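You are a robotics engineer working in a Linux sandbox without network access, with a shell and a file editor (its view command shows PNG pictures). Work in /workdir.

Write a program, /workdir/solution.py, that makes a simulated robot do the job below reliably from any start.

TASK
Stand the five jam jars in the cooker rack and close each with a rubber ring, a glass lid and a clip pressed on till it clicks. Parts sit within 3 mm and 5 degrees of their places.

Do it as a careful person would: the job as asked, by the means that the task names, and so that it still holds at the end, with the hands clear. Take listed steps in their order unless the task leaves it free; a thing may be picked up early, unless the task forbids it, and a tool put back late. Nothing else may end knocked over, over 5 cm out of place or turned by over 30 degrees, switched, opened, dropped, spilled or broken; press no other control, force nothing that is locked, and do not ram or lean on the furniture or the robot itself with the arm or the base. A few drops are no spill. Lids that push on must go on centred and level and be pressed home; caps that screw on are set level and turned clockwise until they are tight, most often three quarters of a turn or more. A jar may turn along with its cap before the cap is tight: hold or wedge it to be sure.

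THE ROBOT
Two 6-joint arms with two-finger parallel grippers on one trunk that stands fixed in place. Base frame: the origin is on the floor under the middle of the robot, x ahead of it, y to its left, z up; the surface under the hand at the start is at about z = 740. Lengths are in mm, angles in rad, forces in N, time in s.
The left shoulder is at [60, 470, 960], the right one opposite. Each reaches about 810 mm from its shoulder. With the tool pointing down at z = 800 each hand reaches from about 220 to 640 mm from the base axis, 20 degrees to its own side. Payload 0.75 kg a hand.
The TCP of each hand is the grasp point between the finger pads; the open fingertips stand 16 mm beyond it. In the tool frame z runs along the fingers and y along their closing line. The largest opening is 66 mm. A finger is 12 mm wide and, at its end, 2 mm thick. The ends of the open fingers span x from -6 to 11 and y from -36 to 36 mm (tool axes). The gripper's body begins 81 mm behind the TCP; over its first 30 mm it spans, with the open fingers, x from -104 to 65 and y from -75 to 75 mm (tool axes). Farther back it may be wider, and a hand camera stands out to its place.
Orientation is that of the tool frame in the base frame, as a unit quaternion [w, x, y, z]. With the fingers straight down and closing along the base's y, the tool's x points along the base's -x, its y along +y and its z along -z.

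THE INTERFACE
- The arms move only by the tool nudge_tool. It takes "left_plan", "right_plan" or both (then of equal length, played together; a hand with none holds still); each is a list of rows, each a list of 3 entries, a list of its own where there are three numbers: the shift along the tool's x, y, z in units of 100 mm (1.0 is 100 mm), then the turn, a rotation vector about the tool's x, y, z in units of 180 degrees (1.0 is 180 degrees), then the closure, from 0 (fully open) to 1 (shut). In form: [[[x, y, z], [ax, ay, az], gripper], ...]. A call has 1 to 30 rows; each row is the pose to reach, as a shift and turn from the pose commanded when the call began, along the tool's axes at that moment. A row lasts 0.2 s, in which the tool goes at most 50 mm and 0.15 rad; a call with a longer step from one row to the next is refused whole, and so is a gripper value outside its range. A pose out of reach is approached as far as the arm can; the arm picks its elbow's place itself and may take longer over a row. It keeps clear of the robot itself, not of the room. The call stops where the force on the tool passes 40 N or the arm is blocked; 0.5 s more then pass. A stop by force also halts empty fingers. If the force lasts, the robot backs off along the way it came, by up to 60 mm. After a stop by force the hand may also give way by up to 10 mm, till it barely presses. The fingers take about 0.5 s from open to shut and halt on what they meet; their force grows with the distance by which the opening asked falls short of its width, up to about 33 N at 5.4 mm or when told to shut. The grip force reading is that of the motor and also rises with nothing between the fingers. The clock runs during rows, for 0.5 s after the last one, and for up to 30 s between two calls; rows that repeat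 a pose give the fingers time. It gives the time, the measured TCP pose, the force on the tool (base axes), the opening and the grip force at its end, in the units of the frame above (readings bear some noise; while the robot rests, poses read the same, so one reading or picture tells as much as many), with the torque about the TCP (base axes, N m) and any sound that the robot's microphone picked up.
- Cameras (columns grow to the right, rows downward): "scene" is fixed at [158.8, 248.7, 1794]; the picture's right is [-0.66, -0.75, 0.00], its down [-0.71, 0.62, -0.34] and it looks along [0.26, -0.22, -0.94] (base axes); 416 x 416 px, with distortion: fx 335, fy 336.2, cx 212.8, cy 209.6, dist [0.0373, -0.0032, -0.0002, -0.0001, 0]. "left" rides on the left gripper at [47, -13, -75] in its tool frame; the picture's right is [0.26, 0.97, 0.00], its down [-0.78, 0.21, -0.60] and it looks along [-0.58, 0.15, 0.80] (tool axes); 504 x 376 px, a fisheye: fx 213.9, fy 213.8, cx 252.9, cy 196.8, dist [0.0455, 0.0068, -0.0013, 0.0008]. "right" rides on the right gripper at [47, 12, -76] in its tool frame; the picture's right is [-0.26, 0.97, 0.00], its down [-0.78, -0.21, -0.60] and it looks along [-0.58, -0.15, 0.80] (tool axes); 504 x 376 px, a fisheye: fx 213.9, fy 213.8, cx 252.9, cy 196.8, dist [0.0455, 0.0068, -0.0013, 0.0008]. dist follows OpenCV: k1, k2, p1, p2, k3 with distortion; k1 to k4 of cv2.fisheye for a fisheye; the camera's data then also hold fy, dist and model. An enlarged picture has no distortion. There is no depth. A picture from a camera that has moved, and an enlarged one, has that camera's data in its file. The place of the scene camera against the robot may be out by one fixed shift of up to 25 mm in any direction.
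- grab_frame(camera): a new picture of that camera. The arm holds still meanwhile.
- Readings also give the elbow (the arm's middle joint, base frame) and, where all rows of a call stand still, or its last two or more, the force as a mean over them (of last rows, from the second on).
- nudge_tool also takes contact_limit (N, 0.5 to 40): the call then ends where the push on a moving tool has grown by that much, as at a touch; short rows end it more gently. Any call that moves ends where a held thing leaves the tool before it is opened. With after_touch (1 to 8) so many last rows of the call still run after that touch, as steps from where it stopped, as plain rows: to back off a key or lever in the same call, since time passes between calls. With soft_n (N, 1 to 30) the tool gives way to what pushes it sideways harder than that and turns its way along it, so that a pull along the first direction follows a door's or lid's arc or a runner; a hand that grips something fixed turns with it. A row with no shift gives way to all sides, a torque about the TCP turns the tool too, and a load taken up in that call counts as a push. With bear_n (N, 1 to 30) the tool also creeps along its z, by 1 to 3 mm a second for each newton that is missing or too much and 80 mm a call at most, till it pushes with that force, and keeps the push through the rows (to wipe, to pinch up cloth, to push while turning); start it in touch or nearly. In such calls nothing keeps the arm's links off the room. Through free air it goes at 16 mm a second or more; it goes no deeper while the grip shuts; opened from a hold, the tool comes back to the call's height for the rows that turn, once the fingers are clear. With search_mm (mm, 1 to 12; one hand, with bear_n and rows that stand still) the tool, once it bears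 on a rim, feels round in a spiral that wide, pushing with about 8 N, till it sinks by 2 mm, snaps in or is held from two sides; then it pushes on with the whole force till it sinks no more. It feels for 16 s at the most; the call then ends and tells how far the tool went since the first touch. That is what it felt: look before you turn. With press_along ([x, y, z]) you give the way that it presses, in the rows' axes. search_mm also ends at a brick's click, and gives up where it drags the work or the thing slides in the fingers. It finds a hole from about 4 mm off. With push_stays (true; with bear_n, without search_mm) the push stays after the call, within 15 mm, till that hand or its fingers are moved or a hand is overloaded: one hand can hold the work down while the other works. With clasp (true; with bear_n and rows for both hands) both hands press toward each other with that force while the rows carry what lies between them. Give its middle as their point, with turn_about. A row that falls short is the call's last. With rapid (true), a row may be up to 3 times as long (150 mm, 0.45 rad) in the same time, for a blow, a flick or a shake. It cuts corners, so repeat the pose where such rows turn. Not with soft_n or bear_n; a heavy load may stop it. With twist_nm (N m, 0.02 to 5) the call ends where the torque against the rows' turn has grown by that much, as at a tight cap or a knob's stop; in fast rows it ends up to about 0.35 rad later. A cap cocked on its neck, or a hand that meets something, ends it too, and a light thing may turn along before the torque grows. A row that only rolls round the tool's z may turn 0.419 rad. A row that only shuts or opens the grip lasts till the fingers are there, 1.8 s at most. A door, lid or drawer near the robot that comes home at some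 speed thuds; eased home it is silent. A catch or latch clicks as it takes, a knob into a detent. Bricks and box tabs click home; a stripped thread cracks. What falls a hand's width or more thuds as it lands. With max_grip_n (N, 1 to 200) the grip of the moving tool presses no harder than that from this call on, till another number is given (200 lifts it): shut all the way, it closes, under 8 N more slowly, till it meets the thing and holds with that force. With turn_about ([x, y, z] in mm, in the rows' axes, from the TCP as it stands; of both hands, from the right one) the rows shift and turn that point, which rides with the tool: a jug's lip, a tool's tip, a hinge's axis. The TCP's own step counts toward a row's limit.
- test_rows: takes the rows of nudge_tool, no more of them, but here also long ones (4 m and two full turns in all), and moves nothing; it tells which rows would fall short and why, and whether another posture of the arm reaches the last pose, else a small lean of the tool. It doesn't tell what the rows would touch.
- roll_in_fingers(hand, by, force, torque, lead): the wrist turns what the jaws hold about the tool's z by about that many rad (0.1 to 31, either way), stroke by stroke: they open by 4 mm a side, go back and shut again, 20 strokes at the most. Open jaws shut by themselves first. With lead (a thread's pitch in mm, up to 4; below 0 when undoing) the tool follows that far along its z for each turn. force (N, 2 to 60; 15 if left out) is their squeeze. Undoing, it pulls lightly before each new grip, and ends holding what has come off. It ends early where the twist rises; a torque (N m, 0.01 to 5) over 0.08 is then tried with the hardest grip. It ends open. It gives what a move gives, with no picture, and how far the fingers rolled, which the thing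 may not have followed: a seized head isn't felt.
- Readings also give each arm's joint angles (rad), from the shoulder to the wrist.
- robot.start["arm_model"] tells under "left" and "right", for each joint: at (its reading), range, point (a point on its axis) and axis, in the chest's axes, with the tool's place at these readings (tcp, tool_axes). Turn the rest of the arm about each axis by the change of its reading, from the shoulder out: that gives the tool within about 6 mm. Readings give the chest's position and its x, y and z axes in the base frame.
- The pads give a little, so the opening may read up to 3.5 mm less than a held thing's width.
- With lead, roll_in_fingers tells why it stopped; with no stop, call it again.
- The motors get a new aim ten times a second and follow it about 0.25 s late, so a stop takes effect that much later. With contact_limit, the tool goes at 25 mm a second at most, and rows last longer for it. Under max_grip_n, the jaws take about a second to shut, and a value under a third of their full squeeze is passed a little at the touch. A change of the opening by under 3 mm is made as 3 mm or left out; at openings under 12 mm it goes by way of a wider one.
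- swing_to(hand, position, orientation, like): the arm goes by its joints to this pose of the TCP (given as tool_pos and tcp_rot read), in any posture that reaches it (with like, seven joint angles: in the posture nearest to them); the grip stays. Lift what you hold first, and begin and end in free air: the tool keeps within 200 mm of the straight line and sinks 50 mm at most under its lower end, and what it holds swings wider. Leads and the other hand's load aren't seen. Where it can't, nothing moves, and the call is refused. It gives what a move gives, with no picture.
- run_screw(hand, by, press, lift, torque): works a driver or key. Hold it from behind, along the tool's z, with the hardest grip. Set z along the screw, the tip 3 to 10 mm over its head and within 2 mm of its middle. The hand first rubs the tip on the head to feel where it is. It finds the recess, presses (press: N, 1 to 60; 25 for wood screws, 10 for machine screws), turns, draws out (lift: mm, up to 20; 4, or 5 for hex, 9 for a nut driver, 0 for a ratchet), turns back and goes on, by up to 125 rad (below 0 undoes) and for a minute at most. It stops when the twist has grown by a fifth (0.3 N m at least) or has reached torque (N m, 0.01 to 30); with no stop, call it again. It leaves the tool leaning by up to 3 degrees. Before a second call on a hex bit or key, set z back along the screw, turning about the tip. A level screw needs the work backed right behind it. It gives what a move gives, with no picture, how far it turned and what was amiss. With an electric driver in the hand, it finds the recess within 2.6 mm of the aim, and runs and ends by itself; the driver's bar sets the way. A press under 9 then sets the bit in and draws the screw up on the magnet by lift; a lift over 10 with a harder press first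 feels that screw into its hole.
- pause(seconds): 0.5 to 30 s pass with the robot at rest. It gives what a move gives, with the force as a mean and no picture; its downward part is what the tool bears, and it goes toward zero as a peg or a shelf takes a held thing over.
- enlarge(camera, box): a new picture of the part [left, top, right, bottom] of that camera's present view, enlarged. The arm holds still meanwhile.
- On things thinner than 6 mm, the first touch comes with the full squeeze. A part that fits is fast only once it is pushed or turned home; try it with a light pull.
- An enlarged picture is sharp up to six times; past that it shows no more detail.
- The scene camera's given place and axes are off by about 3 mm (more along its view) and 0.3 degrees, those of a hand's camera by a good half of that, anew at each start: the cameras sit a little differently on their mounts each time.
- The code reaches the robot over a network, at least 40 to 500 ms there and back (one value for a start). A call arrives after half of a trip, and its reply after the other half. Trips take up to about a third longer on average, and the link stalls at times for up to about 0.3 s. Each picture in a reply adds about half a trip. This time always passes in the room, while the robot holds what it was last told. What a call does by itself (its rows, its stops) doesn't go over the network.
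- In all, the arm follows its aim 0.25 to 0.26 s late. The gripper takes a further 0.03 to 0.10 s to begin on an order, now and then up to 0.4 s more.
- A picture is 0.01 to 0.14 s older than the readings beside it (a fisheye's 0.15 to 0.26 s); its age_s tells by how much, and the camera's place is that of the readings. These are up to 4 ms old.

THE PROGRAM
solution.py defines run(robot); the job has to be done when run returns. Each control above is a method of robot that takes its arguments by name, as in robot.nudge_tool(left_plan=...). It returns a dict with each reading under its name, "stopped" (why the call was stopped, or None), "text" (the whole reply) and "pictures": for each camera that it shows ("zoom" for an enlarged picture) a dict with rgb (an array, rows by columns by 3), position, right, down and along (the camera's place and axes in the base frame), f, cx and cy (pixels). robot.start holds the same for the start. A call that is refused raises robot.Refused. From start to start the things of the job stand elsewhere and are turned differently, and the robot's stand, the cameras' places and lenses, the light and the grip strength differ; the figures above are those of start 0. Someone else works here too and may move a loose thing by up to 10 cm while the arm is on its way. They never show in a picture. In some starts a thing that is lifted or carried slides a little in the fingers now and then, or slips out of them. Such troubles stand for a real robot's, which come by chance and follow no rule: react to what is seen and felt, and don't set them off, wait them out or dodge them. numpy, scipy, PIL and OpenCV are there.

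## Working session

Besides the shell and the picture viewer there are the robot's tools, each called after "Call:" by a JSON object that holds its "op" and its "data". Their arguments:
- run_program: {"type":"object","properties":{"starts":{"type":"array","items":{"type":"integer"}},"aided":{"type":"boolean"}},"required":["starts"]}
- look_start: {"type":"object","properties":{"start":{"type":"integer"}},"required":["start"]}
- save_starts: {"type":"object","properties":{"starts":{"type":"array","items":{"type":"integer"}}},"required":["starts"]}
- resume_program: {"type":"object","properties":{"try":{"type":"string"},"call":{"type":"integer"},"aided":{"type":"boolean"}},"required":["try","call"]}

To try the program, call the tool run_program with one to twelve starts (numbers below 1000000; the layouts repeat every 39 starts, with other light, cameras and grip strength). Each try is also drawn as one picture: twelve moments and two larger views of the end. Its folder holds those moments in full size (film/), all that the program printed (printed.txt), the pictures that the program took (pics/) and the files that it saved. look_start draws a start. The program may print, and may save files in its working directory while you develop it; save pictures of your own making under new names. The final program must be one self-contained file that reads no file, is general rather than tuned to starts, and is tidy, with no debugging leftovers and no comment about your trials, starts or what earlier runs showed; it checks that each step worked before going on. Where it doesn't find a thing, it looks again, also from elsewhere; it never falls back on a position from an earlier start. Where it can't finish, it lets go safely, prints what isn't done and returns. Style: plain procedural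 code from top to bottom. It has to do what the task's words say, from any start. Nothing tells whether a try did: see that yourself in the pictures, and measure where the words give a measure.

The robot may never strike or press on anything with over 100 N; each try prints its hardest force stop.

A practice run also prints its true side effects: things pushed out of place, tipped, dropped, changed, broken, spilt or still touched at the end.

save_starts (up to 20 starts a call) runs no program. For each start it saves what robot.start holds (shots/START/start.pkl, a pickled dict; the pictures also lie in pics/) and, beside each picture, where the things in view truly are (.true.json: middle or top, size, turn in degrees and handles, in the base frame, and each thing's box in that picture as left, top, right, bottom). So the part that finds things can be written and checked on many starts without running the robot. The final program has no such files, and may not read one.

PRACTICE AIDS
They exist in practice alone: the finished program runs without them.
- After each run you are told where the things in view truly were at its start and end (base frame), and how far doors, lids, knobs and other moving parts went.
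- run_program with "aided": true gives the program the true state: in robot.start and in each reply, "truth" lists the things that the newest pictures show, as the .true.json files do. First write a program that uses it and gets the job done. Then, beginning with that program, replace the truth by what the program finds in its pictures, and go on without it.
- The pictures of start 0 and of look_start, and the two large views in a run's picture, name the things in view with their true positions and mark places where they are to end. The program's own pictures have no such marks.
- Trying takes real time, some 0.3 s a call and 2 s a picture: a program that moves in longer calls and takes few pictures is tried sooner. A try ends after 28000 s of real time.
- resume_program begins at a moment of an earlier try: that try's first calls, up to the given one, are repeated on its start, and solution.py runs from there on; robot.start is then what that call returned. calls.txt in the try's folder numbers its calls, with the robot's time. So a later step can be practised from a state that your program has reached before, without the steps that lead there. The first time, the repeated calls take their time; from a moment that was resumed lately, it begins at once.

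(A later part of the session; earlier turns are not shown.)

```bash
cd /workdir && wc -l src/*.py && cat build.sh && cat src/a_core.py
```

```text
  471 src/a_core.py
  161 src/b_rack.py
  317 src/c_parts.py
  265 src/d_world.py
   52 src/dev.py
  250 src/e_plan.py
  458 src/f_job.py
 1974 total
#!/bin/bash
cd /workdir; cat src/[a-z]_*.py | grep -v '#dev$' > sol.py
if [ "$1" = final ]; then cp sol.py solution.py; else cat src/[a-z]_*.py src/dev.py $1 > solution.py; fi; python3 -m py_compile solution.py sol.py
"""Stand five jam jars in the cooker rack and close each with a ring, a lid and a clip."""
import cv2
import numpy as np
from scipy.optimize import least_squares
from scipy.spatial.transform import Rotation

# ---------------------------------------------------------------- geometry (mm, rad)

TABLE = 740.0
UP = np.array([0.0, 0.0, 1.0])
LEVEL = 0 * UP, np.eye(3)
SIDE = {"left": -1.0, "right": 1.0}
UPPER_ARM = np.array([60.0, 0.0, 300.0])
FOREARM = 300.0
HAND = 199.75
JOINT_LOW = np.array([-2.9, -1.7, 0.45, -2.0, -1.7, -2.95])
JOINT_HIGH = np.array([2.9, 1.22, 2.95, 2.0, 2.12, 2.95])
TRUNK_EDGE = np.array([168.0, 831.0])
HAND_BALLS = np.array([[0, -33, -3, 27], [0, 33, -3, 27], [0, -21, -76, 62], [0, 21, -76, 62], [-45, 0, -105, 66.0]])
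USUAL_LAG = np.array([[0, -22, -9, 0, 0, 0], [5.5, 13, 5, 3, 2, 4]]).T * 1e-3


def turn(vector):
    return cv2.Rodrigues(np.asarray(vector, float))[0]


def turn_vector(matrix):
    return Rotation.from_matrix(matrix).as_rotvec()


def rot_y(angle):
    c, s = np.cos(angle), np.sin(angle)
    return np.array([[c, 0 * c, -s], [0 * c, 1 + 0 * c, 0 * c], [s, 0 * c, c]]).T


def rot_z(angle):
    c, s = np.cos(angle), np.sin(angle)
    return np.array([[c, s, 0 * c], [-s, c, 0 * c], [0 * c, 0 * c, 1 + 0 * c]]).T


def undone(axes):
    return np.swapaxes(axes, -1, -2)


def wrap(angle):
    return (angle + np.pi) % (2 * np.pi) - np.pi


def heading(vector):
    return np.arctan2(vector[..., 1], vector[..., 0])


def flat(angle):
    return np.array([np.cos(angle), np.sin(angle), 0.0])


def at_height(point, z):
    return np.array([point[0], point[1], z], float)


def apart(a, b):
    return np.hypot(a[..., 0] - b[..., 0], a[..., 1] - b[..., 1])


def aim(azimuth, lean):
    """Tool axes with the fingers down, leaning by lean toward azimuth and closing level."""
    return rot_z(azimuth) @ rot_y(np.pi - lean)


def placed(pose, points):
    return pose[0] + np.asarray(points, float) @ pose[1].T


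def composed(a, b):
    """Pose b, given in the frame of pose a. A pose is a place and a matrix of axes, or arrays of them."""
    return a[0] + (a[1] @ b[0][..., None])[..., 0], a[1] @ b[1]


def inverted(pose):
    return -pose[1].T @ pose[0], pose[1].T


def raised(pose, height):
    return pose[0] + height * UP, pose[1]


def moved(pose, change):
    """A pose after a shift and a turn along its own axes."""
    return composed(pose, (change[:3], turn(change[3:])))


def blend(a, b, part):
    return a[0] + (b[0] - a[0]) * part, turn(turn_vector(b[1] @ a[1].T) * part) @ a[1]


def circle(centre, radius, count=24):
    angles = (np.arange(count) + 0.5) * 2 * np.pi / count
    return np.asarray(centre, float) + radius * np.stack([np.cos(angles), np.sin(angles), 0 * angles], 1)


# ---------------------------------------------------------------- arm model

def shoulder(hand):
    return np.array([60.0, -470.0 * SIDE[hand], 960.0])


def chain(hand, q, faults=None):
    """Frames before each joint and at the tool; faults holds a small shift and turn for each."""
    s = SIDE[hand]
    turns = [rot_z(s * q[0]), rot_y(q[1]), rot_y(q[2]), rot_z(s * q[3]), rot_y(q[4]), rot_z(s * q[5]), np.eye(3)]
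    links = [0 * UP, UPPER_ARM, FOREARM * UP, 0 * UP, 0 * UP, HAND * UP, 0 * UP]
    place, axes, frames = shoulder(hand), np.eye(3), []
    for k in range(7):
        if faults is not None:
            place, axes = place + axes @ faults[k, :3], axes @ turn(faults[k, 3:])
        frames.append((place, axes))
        axes = axes @ turns[k]
        place = place + axes @ links[k]
    return frames


def tool_at(hand, q, faults=None):
    return chain(hand, q, faults)[-1]


def joints_for(hand, pose, like=None):
    """Joint angles for a pose as the motors read it, with the wrist turned as in like; out of reach, the arm is straight."""
    s, upper, bend = SIDE[hand], np.linalg.norm(UPPER_ARM), np.arctan2(UPPER_ARM[0], UPPER_ARM[2])
    wrist = pose[0] - HAND * pose[1][..., 2] - shoulder(hand)
    elbow = np.arccos(np.clip(((wrist ** 2).sum(-1) - upper ** 2 - FOREARM ** 2) / (2 * upper * FOREARM), -1, 1))
    lift = np.arctan2(apart(wrist, 0 * UP), wrist[..., 2]) - np.arctan2(FOREARM * np.sin(elbow), upper + FOREARM * np.cos(elbow))
    m = np.moveaxis(undone(rot_z(heading(wrist)) @ rot_y(lift + elbow)) @ pose[1], (-2, -1), (0, 1))
    roll = 0.0 if like is None else s * like[3]
    sign = np.where(m[0, 2] * np.cos(roll) + m[1, 2] * np.sin(roll) > (-0.3 * abs(m[1, 2]) if like is None else 0), 1.0, -1.0)
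    return np.array([s * heading(wrist), lift - bend, elbow + bend, s * np.arctan2(sign * m[1, 2], sign * m[0, 2]),
                     sign * np.arccos(np.clip(m[2, 2], -1, 1)), s * np.arctan2(sign * m[2, 1], -sign * m[2, 0])])


def finger_points(gap):
    """Points along the edges of one finger and then the other, in the tool frame."""
    return np.array([(x, s * y, 16 - back) for s in (-1, 1) for back in (0, 12, 28, 46, 66)
                     for x in (-1.35 - 0.36 * back, 9 + 0.1 * back) for y in (gap / 2, gap / 2 + 2 + min(0.55 * back, 30))])


ARM = {}
HEARD = []
FAULT_SPREAD = np.array([[40, 40, 8, .006, .006, .08],
                         [1.5, 1.5, 1.5, .005, .025, .005],
                         [1.5, 1.5, 1.5, .005, .025, .005],
                         [2, 2, 1.5, .008, .008, .06],
                         [2, 2, 1.5, .005, .06, .005],
                         [1.5, 1.5, 1.5, .005, .005, .06],
                         [2, 2, 2, .004, .004, .004]])


def true_pose(hand):
    arm = ARM[hand]
    return tool_at(hand, arm["q"], arm["faults"])


def joints_to_reach(hand, pose, like=None, rounds=5):
    """What the joints must read for the tool to be truly at this pose."""
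    q = joints_for(hand, pose, like)
    for _ in range(rounds):
        plain, real = tool_at(hand, q), tool_at(hand, q, ARM[hand]["faults"])
        q = joints_for(hand, (pose[0] + plain[0] - real[0], pose[1] @ undone(real[1]) @ plain[1]), like)
    return q


def joint_margin(hand, q):
    """How far the joints are from their limits, the wrist from being straight, and the hand from the robot's trunk."""
    place, axes = tool_at(hand, q)
    balls = place[..., None, :] + HAND_BALLS[:, :3] @ undone(axes)
    from_trunk = (np.linalg.norm(np.maximum(balls[..., ::2] - TRUNK_EDGE, 0), axis=-1) - HAND_BALLS[:, 3]).min(-1)
    return np.min([np.minimum(q.T - JOINT_LOW, JOINT_HIGH - q.T).min(-1), abs(q[4]) - 0.22, (from_trunk - 8) / 150], 0)


def fit_faults(hand):
    """Fit the arm's faults to all poses at which its camera was truly located."""
    arm = ARM[hand]
    faults = arm["faults"].copy()
    for _ in range(5):
        rows, misses = [np.diag(1 / FAULT_SPREAD.ravel())], [-(faults / FAULT_SPREAD).ravel()]
        for q, seen in arm["located"]:
            frames = chain(hand, q, faults)
            place, axes = frames[-1]
            slope = np.hstack([np.block([[a, np.cross(a.T, place - p).T], [0 * a, a]]) for p, a in frames])
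            weight = np.array([2.5, 2.5, 2.5, 500, 500, 500])
            miss = np.r_[seen[0] - place, turn_vector(seen[1] @ axes.T)] * weight
            trust = 1.0 if arm["rough"] else min(1.0, (4.0 / (np.linalg.norm(miss) + 1e-9)) ** 0.5)
            rows.append(trust * slope * weight[:, None])
            misses.append(trust * miss)
        faults += np.linalg.lstsq(np.vstack(rows), np.hstack(misses), rcond=None)[0].reshape(7, 6)
        arm["rough"] = False
    arm["faults"] = faults


# ---------------------------------------------------------------- motion

def take_readings(reply):
    for hand in SIDE:
        w, x, y, z = reply[hand + "_tcp_rot"]
        read = np.array(reply[hand + "_tool_pos"], float), Rotation.from_quat([x, y, z, w]).as_matrix()
        ARM[hand].update(read=read, q=joints_for(hand, read, np.delete(reply[hand + "_joint angles"], 2)), gap=reply[hand + "_finger_gap"],
                         force=np.array(reply.get(hand + "_mean force", reply[hand + "_force"])))
    HEARD.extend(line for line in reply.get("text", "").splitlines() if line.startswith("heard"))
    return reply


def set_up_arms(robot):
    for hand in SIDE:
        ARM[hand] = dict(faults=np.zeros((7, 6)), located=[], views=[], rough=True, closure=0.0, parked=False, load=np.zeros((0, 3)),
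                         balance=np.ones(3), lag=USUAL_LAG.copy(), doubt=np.array([np.eye(2) * 0.003 ** 2] * 6))
    take_readings(robot.start)
    for hand, arm in ARM.items():
        view = as_view(robot.start["pictures"][hand])
        place, axes = arm["sent"] = arm["read"]
        arm["lens"] = view
        arm["mount"] = axes.T @ (view["place"] - place), axes.T @ view["axes"]


def lag_scale(hand, q):
    """The shoulder sags and rubs the more, the farther out the wrist is."""
    return np.array([1, max(apart(chain(hand, q)[4][0], shoulder(hand)), 220) / 520, 1, 1, 1, 1])


def lag_for(hand, q, way):
    """How far each joint's command must lead it; way runs from -1 (back) over 0 (at rest) to 1."""
    sag, rub = ARM[hand]["lag"].T
    return (sag + way * rub) * lag_scale(hand, q)


def learn_lag(hand, aimed, way):
    """Filter each driven joint's sag and friction from how far short of its command it came to rest."""
    arm = ARM[hand]
    seen = (aimed - arm["q"]) / lag_scale(hand, arm["q"])
    for j in np.flatnonzero(abs(way) == 1):
        slope, doubt = np.array([1, way[j]]), arm["doubt"][j]
        gain = doubt @ slope / (slope @ doubt @ slope + 0.0012 ** 2)
        arm["lag"][j] += gain * np.clip(seen[j] - slope @ arm["lag"][j], -0.015, 0.015)
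        doubt -= np.outer(gain, slope @ doubt)
    arm["lag"] = np.clip(arm["lag"], USUAL_LAG - [0.022, 0.006], USUAL_LAG + [0.022, 0.006])


def send(robot, hand, poses, closures=None):
    """Play commanded poses, cut into rows that the robot accepts."""
    arm = ARM[hand]
    closures = closures or [arm["closure"]] * len(poses)
    steps, before = [], arm["sent"]
    for pose, closure in zip(poses, closures):
        count = 1 + int(max(np.linalg.norm(pose[0] - before[0]) / 48, np.linalg.norm(turn_vector(pose[1] @ before[1].T)) / 0.14))
        steps += [(blend(before, pose, (k + 1) / count), closure) for k in range(count)]
        before = pose
    for first in range(0, len(steps), 30):
        place, axes = arm["sent"]
        part = steps[first:first + 30]
        rows = [[(axes.T @ (p - place) / 100).tolist(), (turn_vector(axes.T @ a) / np.pi).tolist(), float(c)] for (p, a), c in part]
        reply = take_readings(robot.nudge_tool(**{hand + "_plan": rows}))
        arm["sent"], arm["closure"] = part[-1]
        if "commanded pose is now the measured" in reply["text"]:
            arm["sent"] = arm["read"]
        if reply["stopped"]:
            break
    return reply


def follow(robot, hand, goals, step=35.0, touching=False):
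    """Go through true poses on straight lines, leading each joint by its sag and friction."""
    arm = ARM[hand]
    before, first, poses = arm["read"], arm["q"], []
    q = first
    for goal in goals:
        goal = tool_at(hand, joints_to_reach(hand, goal, q))
        count = 1 + int(max(np.linalg.norm(goal[0] - before[0]) / step, np.linalg.norm(turn_vector(goal[1] @ before[1].T)) / 0.11))
        for k in range(count):
            q, q_before = joints_for(hand, blend(before, goal, (k + 1) / count), q), q
            way = np.clip((q - q_before) * count / 0.0015, -1, 1)
            aimed = q + lag_for(hand, q, way)
            poses.append(tool_at(hand, aimed))
        before = goal
    waist_at_rest = tool_at(hand, q + lag_for(hand, q, way * [0, 1, 1, 1, 1, 1]))
    reply = send(robot, hand, poses + [poses[-1], waist_at_rest])
    arm["doubt"] += np.diag([1, 0.05]) * (0.0004 + min(0.003, 0.015 * abs(q - first).max())) ** 2
    if not (reply["stopped"] or touching or "out of reach" in reply["text"]) and abs(arm["q"][4]) > 0.2 and arm["q"][2] > 0.42:
        learn_lag(hand, aimed, way)
    return not reply["stopped"] and np.linalg.norm(arm["read"][0] - goal[0]) < 40


def by_wrist(hand, goal, point):
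    """The goal, tilted a little about a point of the tool so that the wrist need only rise or sink."""
    target, lever = goal[0] + goal[1] @ point, goal[1] @ (point + HAND * UP)
    place, axes = true_pose(hand)
    wanted = target - place + HAND * axes[:, 2]
    wanted[2] = -np.sqrt(max(lever @ lever - wanted[:2] @ wanted[:2], 1))
    tilt = np.cross(lever, wanted) / (lever @ lever)
    axes = turn(tilt * min(1, 0.02 / (np.linalg.norm(tilt) + 1e-9))) @ goal[1]
    return target - axes @ point, axes


def lower(robot, hand, goal, entry, point):
    """Come straight down to a pose, with a point of the tool in line from entry mm above it; False if held up or out of line."""
    def miss():
        return placed(true_pose(hand), point) - placed(goal, point)

    free = follow(robot, hand, [raised(goal, entry + 20)], 8)
    for height in entry + np.array([10, 1, 0, -1, -2]):
        if not free or (height <= entry and (apart(miss(), 0 * UP) < 0.9 or miss()[2] < entry - 1.5)):
            break
        free = follow(robot, hand, [by_wrist(hand, raised(goal, min(height, miss()[2] - 0.7)), point)], 4)
    free = free and apart(miss(), 0 * UP) < 3.5
    for height in np.linspace(entry, 0, 2 + int(entry // 13))[1:]:
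        free = free and follow(robot, hand, [by_wrist(hand, raised(goal, height), point)], 4, touching=True) and miss()[2] < height + 5
    return free


def set_gap(robot, hand, gap):
    """Ask the fingers for this opening and wait for them."""
    closure = float(np.clip(1 - gap / 66.0, 0, 1))
    return send(robot, hand, [ARM[hand]["sent"]] * 3, [closure] * 3)


def swing(robot, hand, q):
    """Move the arm by its joints, through free air; a swing that the robot refuses is made in halves."""
    arm = ARM[hand]
    arm["doubt"] += np.diag([1, 0.05]) * 0.003 ** 2
    arm["parked"] = False
    goals = [q + lag_for(hand, q, np.sign(q - arm["q"]))]
    for _ in range(24):
        place, axes = tool_at(hand, goals[-1])
        x, y, z, w = Rotation.from_matrix(axes).as_quat().tolist()
        try:
            reply = take_readings(robot.swing_to(hand=hand, position=place.tolist(), orientation=[w, x, y, z], like=np.insert(goals[-1], 2, 0).tolist()))
        except robot.Refused:
            say("SWING REFUSED", goals[-1])  #dev
            goals.append((arm["q"] + goals[-1]) / 2)
            continue
        if reply["stopped"]:
            arm["sent"] = arm["read"]
            return False
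        arm["sent"] = place, axes
        goals.pop()
        if not goals:
            return not send(robot, hand, [arm["sent"]])["stopped"]
    return False


# ---------------------------------------------------------------- cameras

def as_view(picture):
    return dict(picture, place=np.array(picture["position"], float),
                axes=turn(turn_vector(np.array([picture["right"], picture["down"], picture["along"]], float).T)))


def project(view, points):
    d = (np.asarray(points, float) - view["place"]) @ view["axes"]
    k = view.get("dist")
    if view.get("model") == "fisheye":
        radius = np.hypot(d[..., 0], d[..., 1]) + 1e-9
        angle = np.arctan2(radius, d[..., 2])
        gain = angle * np.polyval([k[3], k[2], k[1], k[0], 1], angle ** 2) / radius
    else:
        gain = 1 / np.maximum(d[..., 2], 1e-3)
        if k is not None:
            gain = gain * np.polyval([k[1], k[0], 1], np.minimum((d[..., 0] ** 2 + d[..., 1] ** 2) * gain ** 2, 2))
    return np.stack([view["cx"] + view["f"] * gain * d[..., 0], view["cy"] + view.get("fy", view["f"]) * gain * d[..., 1]], -1)


def seen_from(view, hand, pose):
    """The same picture with its camera put where it is when the tool has this pose."""
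    place, axes = ARM[hand]["mount"]
    return dict(view, place=pose[0] + pose[1] @ place, axes=pose[1] @ axes)


def tool_of(view, hand):
    place, axes = ARM[hand]["mount"]
    tool_axes = view["axes"] @ axes.T
    return view["place"] - tool_axes @ place, tool_axes


def look(robot, hand, points, margin=8):
    """An enlarged picture of these points from the hand's camera, at its true place."""
    pixels = project(seen_from(ARM[hand]["lens"], hand, true_pose(hand)), points)
    low = np.clip(pixels.min(0) - margin, [45, 0], [420, 330])
    high = np.clip(pixels.max(0) + margin, low + 30, [460, 375])
    view = as_view(robot.enlarge(camera=hand, box=[int(v) for v in (*low, *high)])["pictures"]["zoom"])
    arm = ARM[hand]
    q = joints_for(hand, (arm["read"][0], view["axes"] @ arm["mount"][1].T), arm["q"])
    hidden = np.zeros(view["rgb"].shape[:2], np.float32)
    for finger in finger_points(arm["gap"]).reshape(2, -1, 3):
        cv2.fillConvexPoly(hidden, cv2.convexHull(project(seen_from(view, hand, LEVEL), finger).clip(-9999, 9999).astype(np.int32)), 1)
    balanced = np.uint8(np.minimum(view["rgb"] * arm["balance"], 255))
    return dict(seen_from(view, hand, tool_at(hand, q, arm["faults"])), rgb=balanced, hand=hand, q=q, fingers=hidden)


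def sample(image, pixels):
    grid = pixels.reshape(-1, pixels.shape[-2], 2).astype(np.float32)
    values = cv2.remap(image, grid[..., 0], grid[..., 1], cv2.INTER_LINEAR, borderMode=cv2.BORDER_CONSTANT, borderValue=[np.nan] * 4)
    return values.reshape(pixels.shape[:-1] + image.shape[2:])


def plan_grid(centre, half, grain):
    steps = np.arange(-half, half + grain / 2, grain)
    x, y = np.meshgrid(steps, steps, indexing="ij")
    return np.stack([x, y, 0 * x], -1) + centre


def brightness(view, blur=0.7):
    return cv2.GaussianBlur(view["rgb"].astype(np.float32).mean(2), (0, 0), blur)


def log_colours(view, blur=0.8):
    return np.log(cv2.GaussianBlur(view["rgb"].astype(np.float32), (0, 0), blur) + 20)


def vivid(view):
    """The picture with much stronger colours, in which glass stands out from the white plate."""
    smooth = cv2.GaussianBlur(np.float32(view["rgb"]), (0, 0), 1.0)
    return dict(view, rgb=np.uint8(np.clip(view["rgb"] + 4 * (smooth - smooth.mean(2, keepdims=True)), 0, 255)), plain=view["rgb"])


def is_table(colours):
    return colours[..., 0] - colours[..., 1] < -0.17


def is_jam(colours):
    return (colours[..., 0] - colours[..., 1] > 0.3) & (colours[..., 1] - colours[..., 2] < 0.15)


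def is_rubber(colours):
    """Orange, and more so the darker it is, since wood looks orange in the shade."""
    red, green, blue = np.moveaxis(colours, -1, 0)
    return (red - green > np.minimum(0.22 + 0.75 * (5.62 - red), 0.55)) & (green - blue > 0.18)


def shifted(view, change):
    return dict(view, place=view["place"] + change[:3], axes=turn(change[3:]) @ view["axes"])


def outline_pixels(view, points, along, outward):
    """Pixels of outline points, and the unit normals there that point outward."""
    pixels = project(view, points)
    step = project(view, points + 0.1 * along) - pixels
    normals = np.stack([step[:, 1], -step[:, 0]], 1)
    normals /= np.linalg.norm(normals, axis=1)[:, None] + 1e-12
    side = ((project(view, points + 0.1 * outward) - pixels) * normals).sum(1)
    return pixels, normals * np.where(side > 0, 1, -1)[:, None]


def find_edges(image, pixels, normals, reach, least, ridge=False):
    """Along each normal, where the image falls most steeply, or where it has a thin bright line."""
    offsets = np.arange(-reach - 2, reach + 2.01, 0.5)
    values = sample(image, pixels[:, None] + normals[:, None] * offsets[None, :, None])
    if ridge:
        strength = values[:, 4:-4] - np.maximum(values[:, :-8], values[:, 8:])
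    else:
        strength = values[:, 2:-6] - values[:, 6:-2]
    strength, offsets = np.nan_to_num(strength), offsets[4:-4]
    best = np.argmax(strength * (1 - 0.4 * (offsets / reach) ** 2), 1)
    inner = np.clip(best, 1, len(offsets) - 2)
    a, b, c = (strength[np.arange(len(pixels)), inner + k] for k in (-1, 0, 1))
    offset = offsets[inner] + 0.5 * np.clip(0.5 * (a - c) / np.minimum(a - 2 * b + c, -1e-6), -1, 1)
    return pixels + normals * offset[:, None], (best == inner) & (b > least)


def round_outline(centre, radius, count, sign=1):
    outward = circle(0 * UP, 1, count)
    return centre + radius * outward, np.cross(UP, outward), sign * outward


def joined(outlines):
    return [np.vstack(part) for part in zip(*outlines)]
```

```bash
cd /workdir && cat src/f_job.py
```

```text
# ---------------------------------------------------------------- taking and putting

UNDER = {"jar": "socket", "ring": "jar", "lid": "ring", "clip": "lid"}
ENTRY = {"jar": 19, "ring": 20, "lid": 8, "clip": 29}
STIFFNESS = np.array([330, 330, 330, 100, 140, 40])
PADS = FINGERTIP.mean(0) - 4 * UP, np.eye(3)
SLIDES = [np.array([x, 0, z, 0, pitch, 0]) for x in (0, -4, 4) for z in (0, 5) for pitch in (0, -0.25, 0.25)]
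TAB_TAPER = 0.4
TAB_GAP = 12.6 + TAB_TAPER * (27.1 - TAB_HOLD)
FIRM_TAB_GAP = 11.1


def angle_between(a, b):
    return np.linalg.norm(turn_vector(a[1] @ b[1].T))


def in_hand(view, move, held):
    """A held part's pose in the tool frame as the picture shows it, or None; it may have slid or swung between the pads.

    The fingers hide most of a ring, but their opening tells where on its tapered tab they are; it levels itself on the jar.
    """
    kind, hand = move["kind"], move["hand"]
    if kind == "ring":
        held = composed(held, (np.array([(ARM[hand]["gap"] - move["grip"]) / TAB_TAPER, 0, 0]), np.eye(3)))
        move["grip"] = ARM[hand]["gap"]
    tool, between, fits = tool_of(view, hand), composed(inverted(PADS), held), []
    points, along = solid_outline(kind, placed(inverted(composed(tool, held)), view["place"]))
    outline, pads = (placed(between, points), along @ between[1].T), composed(tool, PADS)
    for slide in SLIDES[:1] if kind == "ring" else SLIDES:
        spread = [2, 1.5, 0.5, 0.02, 0.02, 0.04] if kind == "ring" else [2.5, 2, 2.5, 0.02, 0.12 if fits else 0.03, 0.04]
        pose, quality = fit_outline(view, outline, moved(pads, slide), spread)
        fits.append((quality - 0.008 * np.linalg.norm(pose[0] - pads[0]) - 0.1 * angle_between(pose, pads) - 0.04 * bool(fits), pose))
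    score, pose = max(fits, key=lambda fit: fit[0])
    note(view, "held" if pose is fits[0][1] else "HELD WIDE", kind, composed(pose, between), score, composed(tool, held))  #dev
    if score < 0.3:
        return held if kind == "ring" else None
    return composed(inverted(tool), composed(pose, between))


def is_gripping(move):
    low, high = move["hold"]["widths"]
    return low < ARM[move["hand"]]["gap"] < high


def rise(robot, hand, height):
    return true_pose(hand)[0][2] > OVERHEAD - 30 or follow(robot, hand, [raised(true_pose(hand), height)], 8)


def ease_off(robot, hand):
    """Take the command back to where the hand is, so that it no longer bears on anything."""
    arm = ARM[hand]
    rest = tool_at(hand, arm["q"] + lag_for(hand, arm["q"], 0))
    send(robot, hand, [blend(arm["sent"], rest, part) for part in (0.35, 0.7, 1, 1)])


def let_go(robot, move):
    """Open the fingers, lift them clear and open them all the way."""
    hand = move["hand"]
    set_gap(robot, hand, move["hold"]["gap"])
    ARM[hand]["load"] = np.zeros((0, 3))
    rise(robot, hand, hover_over(true_pose(hand)))
    if move["hold"]["gap"] < 66:
        set_gap(robot, hand, 66)


def shut_on(robot, move, goal):
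    """Shut the fingers at a pose; where their opening tells that they are near the tip of a ring's tab, grip again farther in."""
    hand, hold = move["hand"], move["hold"]
    if apart(true_pose(hand)[0], goal[0]) > 2.5:
        follow(robot, hand, [goal], 4, touching=True)
    if ARM[hand]["force"][2] > 15:
        ease_off(robot, hand)
    set_gap(robot, hand, 0)
    for _ in range(2):
        if move["kind"] == "ring" and hold["pinch"] is None and is_gripping(move) and ARM[hand]["gap"] < FIRM_TAB_GAP:
            say("REGRIP", ARM[hand]["gap"], true_pose(hand)[0] - goal[0])  #dev
            set_gap(robot, hand, hold["gap"])
            follow(robot, hand, [(true_pose(hand)[0] - 2.5 * move["part"]["pose"][1][:, 0], goal[1])], 4, touching=True)
            set_gap(robot, hand, 0)


def take(robot, move):
    """Shut the fingers on a part; gives its pose in the tool frame, or None with the hand open and clear."""
    hand, kind, part, hold = move["hand"], move["kind"], move["part"], move["hold"]
    planned = tool_for(turned_round(part["pose"], move["turn"]), hold)
    if not (make_way_for(robot, hand) and travel(robot, hand, raised(planned, hover_over(planned)), joints_to_reach(hand, planned))):
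        return None
    forget(part)
    pose = sight(robot, hand, kind, part["pose"])
    if pose is None:
        return None
    part.update(pose=pose, quality=2.0, seated=move["stack"] is not None and kind != "clip" and is_seated(kind, pose, move["end"]))
    PARTS.append(part)
    goal = tool_for(turned_round(pose, move["turn"]), hold)
    if part["seated"] or apart(goal[0], planned[0]) > 10 or angle_between(goal, planned) > 0.25:
        return None
    if hold["gap"] < 66:
        set_gap(robot, hand, hold["gap"])
    entry = np.clip(pose[0][2] + min(HEIGHT[kind], FLANGE) + 3 - lowest_tip(goal), 7, 22)
    if lower(robot, hand, goal, entry, FINGERTIP.mean(0)) or (hold["pinch"] is not None and np.linalg.norm(true_pose(hand)[0] - goal[0]) < 9):
        shut_on(robot, move, goal)
        farther_out = (placed(true_pose(hand), PADS[0]) - placed(goal, PADS[0])) @ pose[1][:, 0]
        move["grip"] = ARM[hand]["gap"] if is_grounded(pose) else TAB_GAP - TAB_TAPER * farther_out
        forget(part)
        say("grip", kind, ARM[hand]["gap"], "miss", true_pose(hand)[0] - goal[0], "F", ARM[hand]["force"], move["grip"])  #dev
        if is_gripping(move):
            return composed(inverted(true_pose(hand)), pose)
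    say("NOT GRIPPED", true_pose(hand)[0] - goal[0], "F", ARM[hand]["force"])  #dev
    FAILED_GRIPS.append(goal)
    let_go(robot, move)
    return None


def has_snapped():
    return any("snap" in sound or "click" in sound for sound in HEARD)


def press(robot, hand, point):
    """Push straight down through a point of the tool, harder and harder till something snaps; then ease off."""
    arm = ARM[hand]
    heights = composed(tool_at(hand, arm["q"][:, None] + 1e-4 * np.eye(6, 7), arm["faults"]), (point, np.eye(3)))[0][:, 2]
    torques = (heights[6] - heights[:6]) / 0.1
    start = joints_for(hand, arm["sent"], arm["q"])
    p0 = true_pose(hand)  #dev
    for force in range(6, 48, 4):
        if has_snapped() or send(robot, hand, [tool_at(hand, start + force * torques / STIFFNESS)] * 3)["stopped"]:
            break
        if has_snapped() or force > 40: say("press", force, "F", arm["force"], "moved", placed(true_pose(hand), point) - placed(p0, point), np.degrees(angle_between(p0, true_pose(hand))), HEARD)  #dev
    ease_off(robot, hand)
    return has_snapped()


def come_over(robot, move, goal, height):
    """Carry the held part to this height over a pose of the tool; False if it is no longer in the fingers as it was taken."""
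    hand = move["hand"]
    return is_gripping(move) and travel(robot, hand, raised(goal, height), joints_to_reach(hand, goal)) and is_gripping(move)


def fit_on(robot, move, held):
    """Bring a held part down on its stack, and press a clip home; gives the part's pose there, or None.

    Where it will not go on, or the part that it needs does not show under it, that part is in doubt.
    """
    hand, kind, stack, end = move["hand"], move["kind"], move["stack"], move["end"]
    below = at_height(stack["place"], SEAT[UNDER[kind]]), np.eye(3)
    unproven = kind != "jar" and UNDER[kind] not in stack["reopened"]
    for _ in range(3):
        if not come_over(robot, move, composed(end, inverted(held)), ENTRY[kind] + 27):
            return None
        points = placed(composed(true_pose(hand), held), outline_of(kind)[0])
        view = look(robot, hand, np.vstack([points, placed(below, outline_of(UNDER[kind])[0])]), 20)
        held, before = in_hand(view, move, held), held
        seen, quality = fit_outline(view, outline_of(UNDER[kind]), below, [4, 4, 1.5 * (kind in ("lid", "clip")), 0, 0, 0])
        note(view, "under", UNDER[kind], seen, quality, below)  #dev
        if unproven and (rubber_share(view, seen) < 0.2 if kind == "lid" else kind == "clip" and not has_colour(view, "lid", seen)):
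            say("GONE")  #dev
            break
        if held is None or quality < 0.3:
            return None
        if angle_between(held, before) > 0.1:
            costs = seat_costs(kind, stack, [dict(move["hold"], pose=inverted(held))])[list(SIDE).index(hand), 0, 0]
            if costs.min() == np.inf:
                return None
            end = tuple(part[costs.argmin()] for part in seat_of(kind, stack))
            continue
        there = end[0] + seen[0] - below[0], end[1]
        goal = raised(composed(there, inverted(held)), 1.5 if kind == "ring" else -1.0)
        point = placed(held, [-15, 0, 7] if kind == "clip" else 0 * UP)
        HEARD.clear()
        down = lower(robot, hand, goal, ENTRY[kind], point)
        say("down", down, "miss", placed(true_pose(hand), point) - placed(goal, point), "F", ARM[hand]["force"], ARM[hand]["gap"])  #dev
        if down and (kind != "clip" or press(robot, hand, point)):
            return there
        move["part"]["misfits"] += 1
        rise(robot, hand, 32)
    if unproven:
        reopen(stack, seated=False)
    return None


def set_down(robot, move, goal):
    """Lower a held part to where it can rest; one that has slid down or hangs in a pinch gets there earlier."""
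    hand = move["hand"]
    if not travel(robot, hand, raised(goal, HOVER), joints_to_reach(hand, goal)):
        return False
    lower(robot, hand, goal, 12, FINGERTIP.mean(0))
    return ARM[hand]["gap"] > 0.4 and (move["hold"]["pinch"] is not None or true_pose(hand)[0][2] < goal[0][2] + 20)


def clip_in_place(robot, hand, end):
    """Whether a picture shows a clip astride the lid as planned."""
    view = look(robot, hand, placed(end, outline_of("clip")[0]), 35)
    pose, quality = fit_part(view, "clip", end, [3, 3, 3, 0.1, 0.1, 0.1])
    note(view, "left", "clip", pose, quality, end)  #dev
    return quality > 0.65 and np.linalg.norm(pose[0] - end[0]) < 6


def is_seated(kind, pose, end):
    return abs(pose[0][2] - end[0][2]) < 2.5 and apart(pose[0], end[0]) < (6 if kind == "jar" else 3.5) and pose[1][2, 2] > np.cos(0.07)


def carry_out(robot, move):
    """Make one move and look at the result; False if it did not work. A part that will not go on is put back."""
    hand, kind, part, stack = move["hand"], move["kind"], move["part"], move["stack"]
    TAG[0] = kind  #dev
    say("MOVE", kind, hand, round(np.degrees(np.arcsin(-move["hold"]["pose"][1][2, 0]))), move["hold"]["gap"], move["cost"], move["part"]["pose"][0], "->", move["end"][0], "seat" if stack else "relay")  #dev
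    held = take(robot, move)
    if held is None:
        return False
    taken_at, end = true_pose(hand), None
    ARM[hand]["load"] = placed(held, circle(0 * UP, 34, 8))
    rise(robot, hand, 32)
    if stack:
        end = fit_on(robot, move, held)
    elif is_gripping(move) and set_down(robot, move, tool_for(turned_round(move["end"], move["turn"]), move["hold"])):
        end = move["end"]
    worked = end is not None
    if not worked: say("PUT FAILED", ARM[hand]["gap"])  #dev
    if not worked and ARM[hand]["gap"] > 0.4 and set_down(robot, move, taken_at):
        end = part["pose"]
    let_go(robot, move)
    if end is None:
        return False
    snapped = worked and kind == "clip" and stack is not None
    if snapped:
        pose = end if clip_in_place(robot, hand, end) else None
    else:
        pose = sight(robot, hand, kind, end)
    if pose is not None:
        seated = snapped or (worked and kind != "clip" and is_seated(kind, pose, end))
        if worked:
            part["misfits"] = part["misfits"] + (not seated) if stack else 0
        remember(kind, pose, 2.0, seated, part["misfits"])
    return worked and pose is not None


# ---------------------------------------------------------------- the job

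MOST_TRIES = 9


def get_bearings(robot):
    """Find the rack and learn on it how both arms and their fingers differ from their readings."""
    park(robot, "right")
    park(robot, "left")
    first = find_rack(robot)
    if first is None:
        return False
    for hand in sorted(SIDE, key=lambda hand: hand != first):
        calibrated = calibrate(robot, hand)
        park(robot, hand)
        say("calibrated", hand, len(ARM[hand]["located"]))  #dev
        if not calibrated:
            return False
        ARM[hand]["balance"] = white_balance(ARM[hand]["views"])
        measure_fingers(robot, hand)
    find_handles(ARM["left"]["views"] + ARM["right"]["views"])
    STACKS[:] = [dict(place=place, done=0, tab=0.0, tries=0, reopened=[]) for place in on_rack(SOCKETS)]
    return True


def search(robot, kinds, near):
    """Go over the table from new vantages, the nearest first, for as long as a part of these kinds is missing."""
    for shift, swivel in ((80, 0.5), (0, 0.0), (-60, -0.5)):
        survey(robot, sorted(patches(shift), key=lambda centre: apart(centre, near) // 200), swivel, kinds)


def map_table(robot):
    """Look over the whole table, and note afresh where the card, the board and the rings on it are."""
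    TAG[0] = "survey"  #dev
    MAP["bare"][:] = False
    PARTS[:] = [part for part in PARTS if not is_on_the_board(part)]
    survey(robot, patches())
    map_large_things()
    drop_false_parts()
    say("missing", [missing(kind) for kind in KINDS], RACK)  #dev
    search(robot, KINDS, RACK["centre"])
    map_large_things()


def look_into_rack(robot, kind):
    """See whether the rack has shifted, and whether a missing part is on a stack or between them; glass shows only from close by."""
    view = look_over(robot, RACK["centre"])
    if view is None:
        return
    follow_rack(view)
    if kind == "ring" and missing(kind) > 0:
        note_stray_ring(robot, view, RACK["centre"])
    for stack in STACKS:
        if kind != "clip" and missing(kind) > 0 and stack["done"] == KINDS.index(kind) and not parts_at(stack):
            seat = at_height(stack["place"], SEAT[kind]), np.eye(3)
            pose = locate(view, kind, seat)
            if pose is not None and pose[0][2] > SEAT[kind] - 4 and not is_upset(kind, pose):
                remember(kind, pose, 1.0, is_seated(kind, pose, seat))
    for swivel in (0.0, 0.9, -0.9) if kind in ("lid", "clip") else ():
        view = look_over(robot, RACK["centre"], swivel, distance=230) if missing(kind) > 0 else None
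        for _, near in spot(vivid(view), kind, RACK["centre"], PLATE_RADIUS) if view else ():
            pose = sight(robot, view["hand"], kind, near) if missing(kind) > 0 and not is_known(view, kind, near) else None
            if pose is not None:
                remember(kind, pose, 1.0)


def look_again(robot, kind, places):
    """After a move has failed: look at these places and the rack, and then farther afield for a part that is lost."""
    TAG[0] = "again"  #dev
    places = [at_height(place, TABLE) for place in places]
    survey(robot, places[:1] + [place for place in places if apart(place, places[0]) > 100], 0.0, [kind])
    look_into_rack(robot, kind)
    search(robot, [kind], places[-1])


def seek_afresh(robot, kind, parts, place):
    for part in parts:
        forget(part)
    look_again(robot, kind, [part["pose"][0] for part in parts] or [place])


def attempt(robot, move):
    if not carry_out(robot, move):
        look_again(robot, move["kind"], [move["part"]["pose"][0], true_pose(move["hand"])[0]])


def is_wrong_way_up(part):
    """A lid on its back looks much as it should, but will not go on."""
    return part["misfits"] >= 3 if part["kind"] == "lid" else is_upset(part["kind"], part["pose"])


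def next_move(parts, stack, directly=True):
    """A move that rights one of the parts or, if there is none or it keeps failing, one that brings a part toward a stack."""
    upright = [part for part in parts if not is_wrong_way_up(part)]
    move = plan_move(upright, stack, directly) if upright else None
    if move is not None and stack["tries"] > 3:
        return move
    return next(filter(None, (plan_righting(part, stack["tries"]) for part in parts if is_wrong_way_up(part))), move)


def count_seated(stack):
    """Enter in a stack the next part, if it was seen to sit there."""
    kind = KINDS[stack["done"]]
    for part in parts_at(stack):
        if part["seated"] and part["kind"] == kind:
            forget(part)
            stack.update(done=stack["done"] + 1, tries=0, place=at_height(part["pose"][0], PLATE) if kind != "clip" else stack["place"])
            if kind == "ring":
                stack["tab"] = heading(part["pose"][1][:, 0])
            return True
    return False


def loose(kind, stack=None):
    """The parts of a kind that are on a stack or, with no stack given, low in the rack."""
    if stack:
        return [part for part in PARTS if part["kind"] == kind and np.linalg.norm(part["pose"][0] - at_height(stack["place"], SEAT[kind])) < 20]
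    return [part for part in PARTS if part["kind"] == kind and is_sunk(part["pose"][0]) and not part["seated"]]


def move_out(robot, kind, stack, source=None):
    """Lay aside the loose parts of a kind, if the hand can reach them without grazing anything; False if one stays."""
    for _ in range(3):
        move = next_move(loose(kind, source), stack, directly=False)
        if move is not None and move["cost"] < GRAZING:
            attempt(robot, move)
    return not loose(kind, source)


def hindrance(stack, part):
    """How much stands between the hand and a part once this stack is gone, and how far off the stack is."""
    others = np.array([row for row in obstacles(middle_of(part)) if apart(row, stack["place"]) > 10])
    return min(pick_costs(part, others).min(), GRAZING) + apart(stack["place"], middle_of(part)) / 20


def take_down(robot, stack):
    """Lay the parts of a stack aside, from the top; False if one of them stays."""
    count_seated(stack)
    for kind in KINDS[stack["done"] - 1::-1]:
        reopen(stack, seated=True)
        if not move_out(robot, kind, stack, stack):
            return False
    return True


def dig_out(robot, kind):
    """Get a part out from between the stacks by taking them down, one after another, till it can be reached."""
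    barred = []
    while sunk := loose(kind):
        standing = [k for k, stack in enumerate(STACKS) if 0 < stack["done"] < len(KINDS) and len(stack["reopened"]) < 9 and k not in barred
                    and all(part["seated"] or is_sunk(part["pose"][0]) for part in parts_at(stack))]
        if not standing:
            return
        k = min(standing, key=lambda k: hindrance(STACKS[k], sunk[0]))
        say("DIG", kind, sunk[0]["pose"][0], STACKS[k])  #dev
        if not take_down(robot, STACKS[k]):
            count_seated(STACKS[k])
            barred.append(k)
            continue
        barred.clear()
        if sunk[0]["pose"][1][2, 2] < 0.9:
            seek_afresh(robot, kind, sunk, RACK["centre"])
        move_out(robot, kind, STACKS[k])


def work_on(robot, stack):
    """Take one step toward the next part of a stack; one that lies astray in the rack is used first."""
    if count_seated(stack):
        return
    kind = KINDS[stack["done"]]
    stack["tries"] += 1
    if board_has_moved():
        say("BOARD MOVED")  #dev
        return map_table(robot)
    parts = [part for part in parts_at(stack) if part["kind"] == kind] or [part for part in PARTS if part["kind"] == kind]
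    strays = [part for part in parts if not part["seated"] and apart(part["pose"][0], RACK["centre"]) < PLATE_RADIUS + 10]
    move = next_move(strays, stack)
    if loose(kind) and stack["tries"] < 5 and (move is None or move["cost"] > GRAZING or stack["tries"] == 4):
        stack["tries"] = 4
        return dig_out(robot, kind)
    move = move or next_move(parts, stack)
    if move is not None:
        return attempt(robot, move)
    say("NO MOVE", kind, [part["pose"][0] for part in parts])  #dev
    seek_afresh(robot, kind, parts, stack["place"])
    stack["tries"] += MOST_TRIES // 2 if any(part["kind"] == kind for part in PARTS) else MOST_TRIES


def precedence(stack):
    """All jars, then all rings, lids and clips; each time first the stack that the others would be in the way of."""
    return stack["done"], (1, -1, -1, 0)[stack["done"]] * stack["place"][1] - stack["place"][0]


def fill_rack(robot):
    """Clear the rack's surroundings, then build the stacks; one that was given up gets a second round at the end."""
    for part in PARTS[:]:
        move = plan_move([part], STACKS[0], directly=False) if in_the_racks_lee(part) else None
        if move is not None:
            attempt(robot, move)
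    for _ in range(2):
        while unfinished := [stack for stack in STACKS if stack["done"] < len(KINDS) and stack["tries"] < MOST_TRIES]:
            if len({stack["done"] for stack in STACKS}) == 1 and not any(stack["tries"] for stack in STACKS): keep()  #dev
            work_on(robot, min(unfinished, key=precedence))
        for stack in STACKS:
            stack["tries"] = 0


def run(robot):
    set_up_arms(robot)
    if get_bearings(robot):
        map_table(robot)
        keep()  #dev
        fill_rack(robot)
    else:
        print("Not done: the cooker rack could not be found and measured, so nothing was moved.")
    for hand in SIDE:
        park(robot, hand)
    for stack in STACKS:
        if stack["done"] < len(KINDS):
            print("Not done: the place near x %.0f, y %.0f lacks its %s." % (*stack["place"][:2], ", ".join(KINDS[stack["done"]:])))
```

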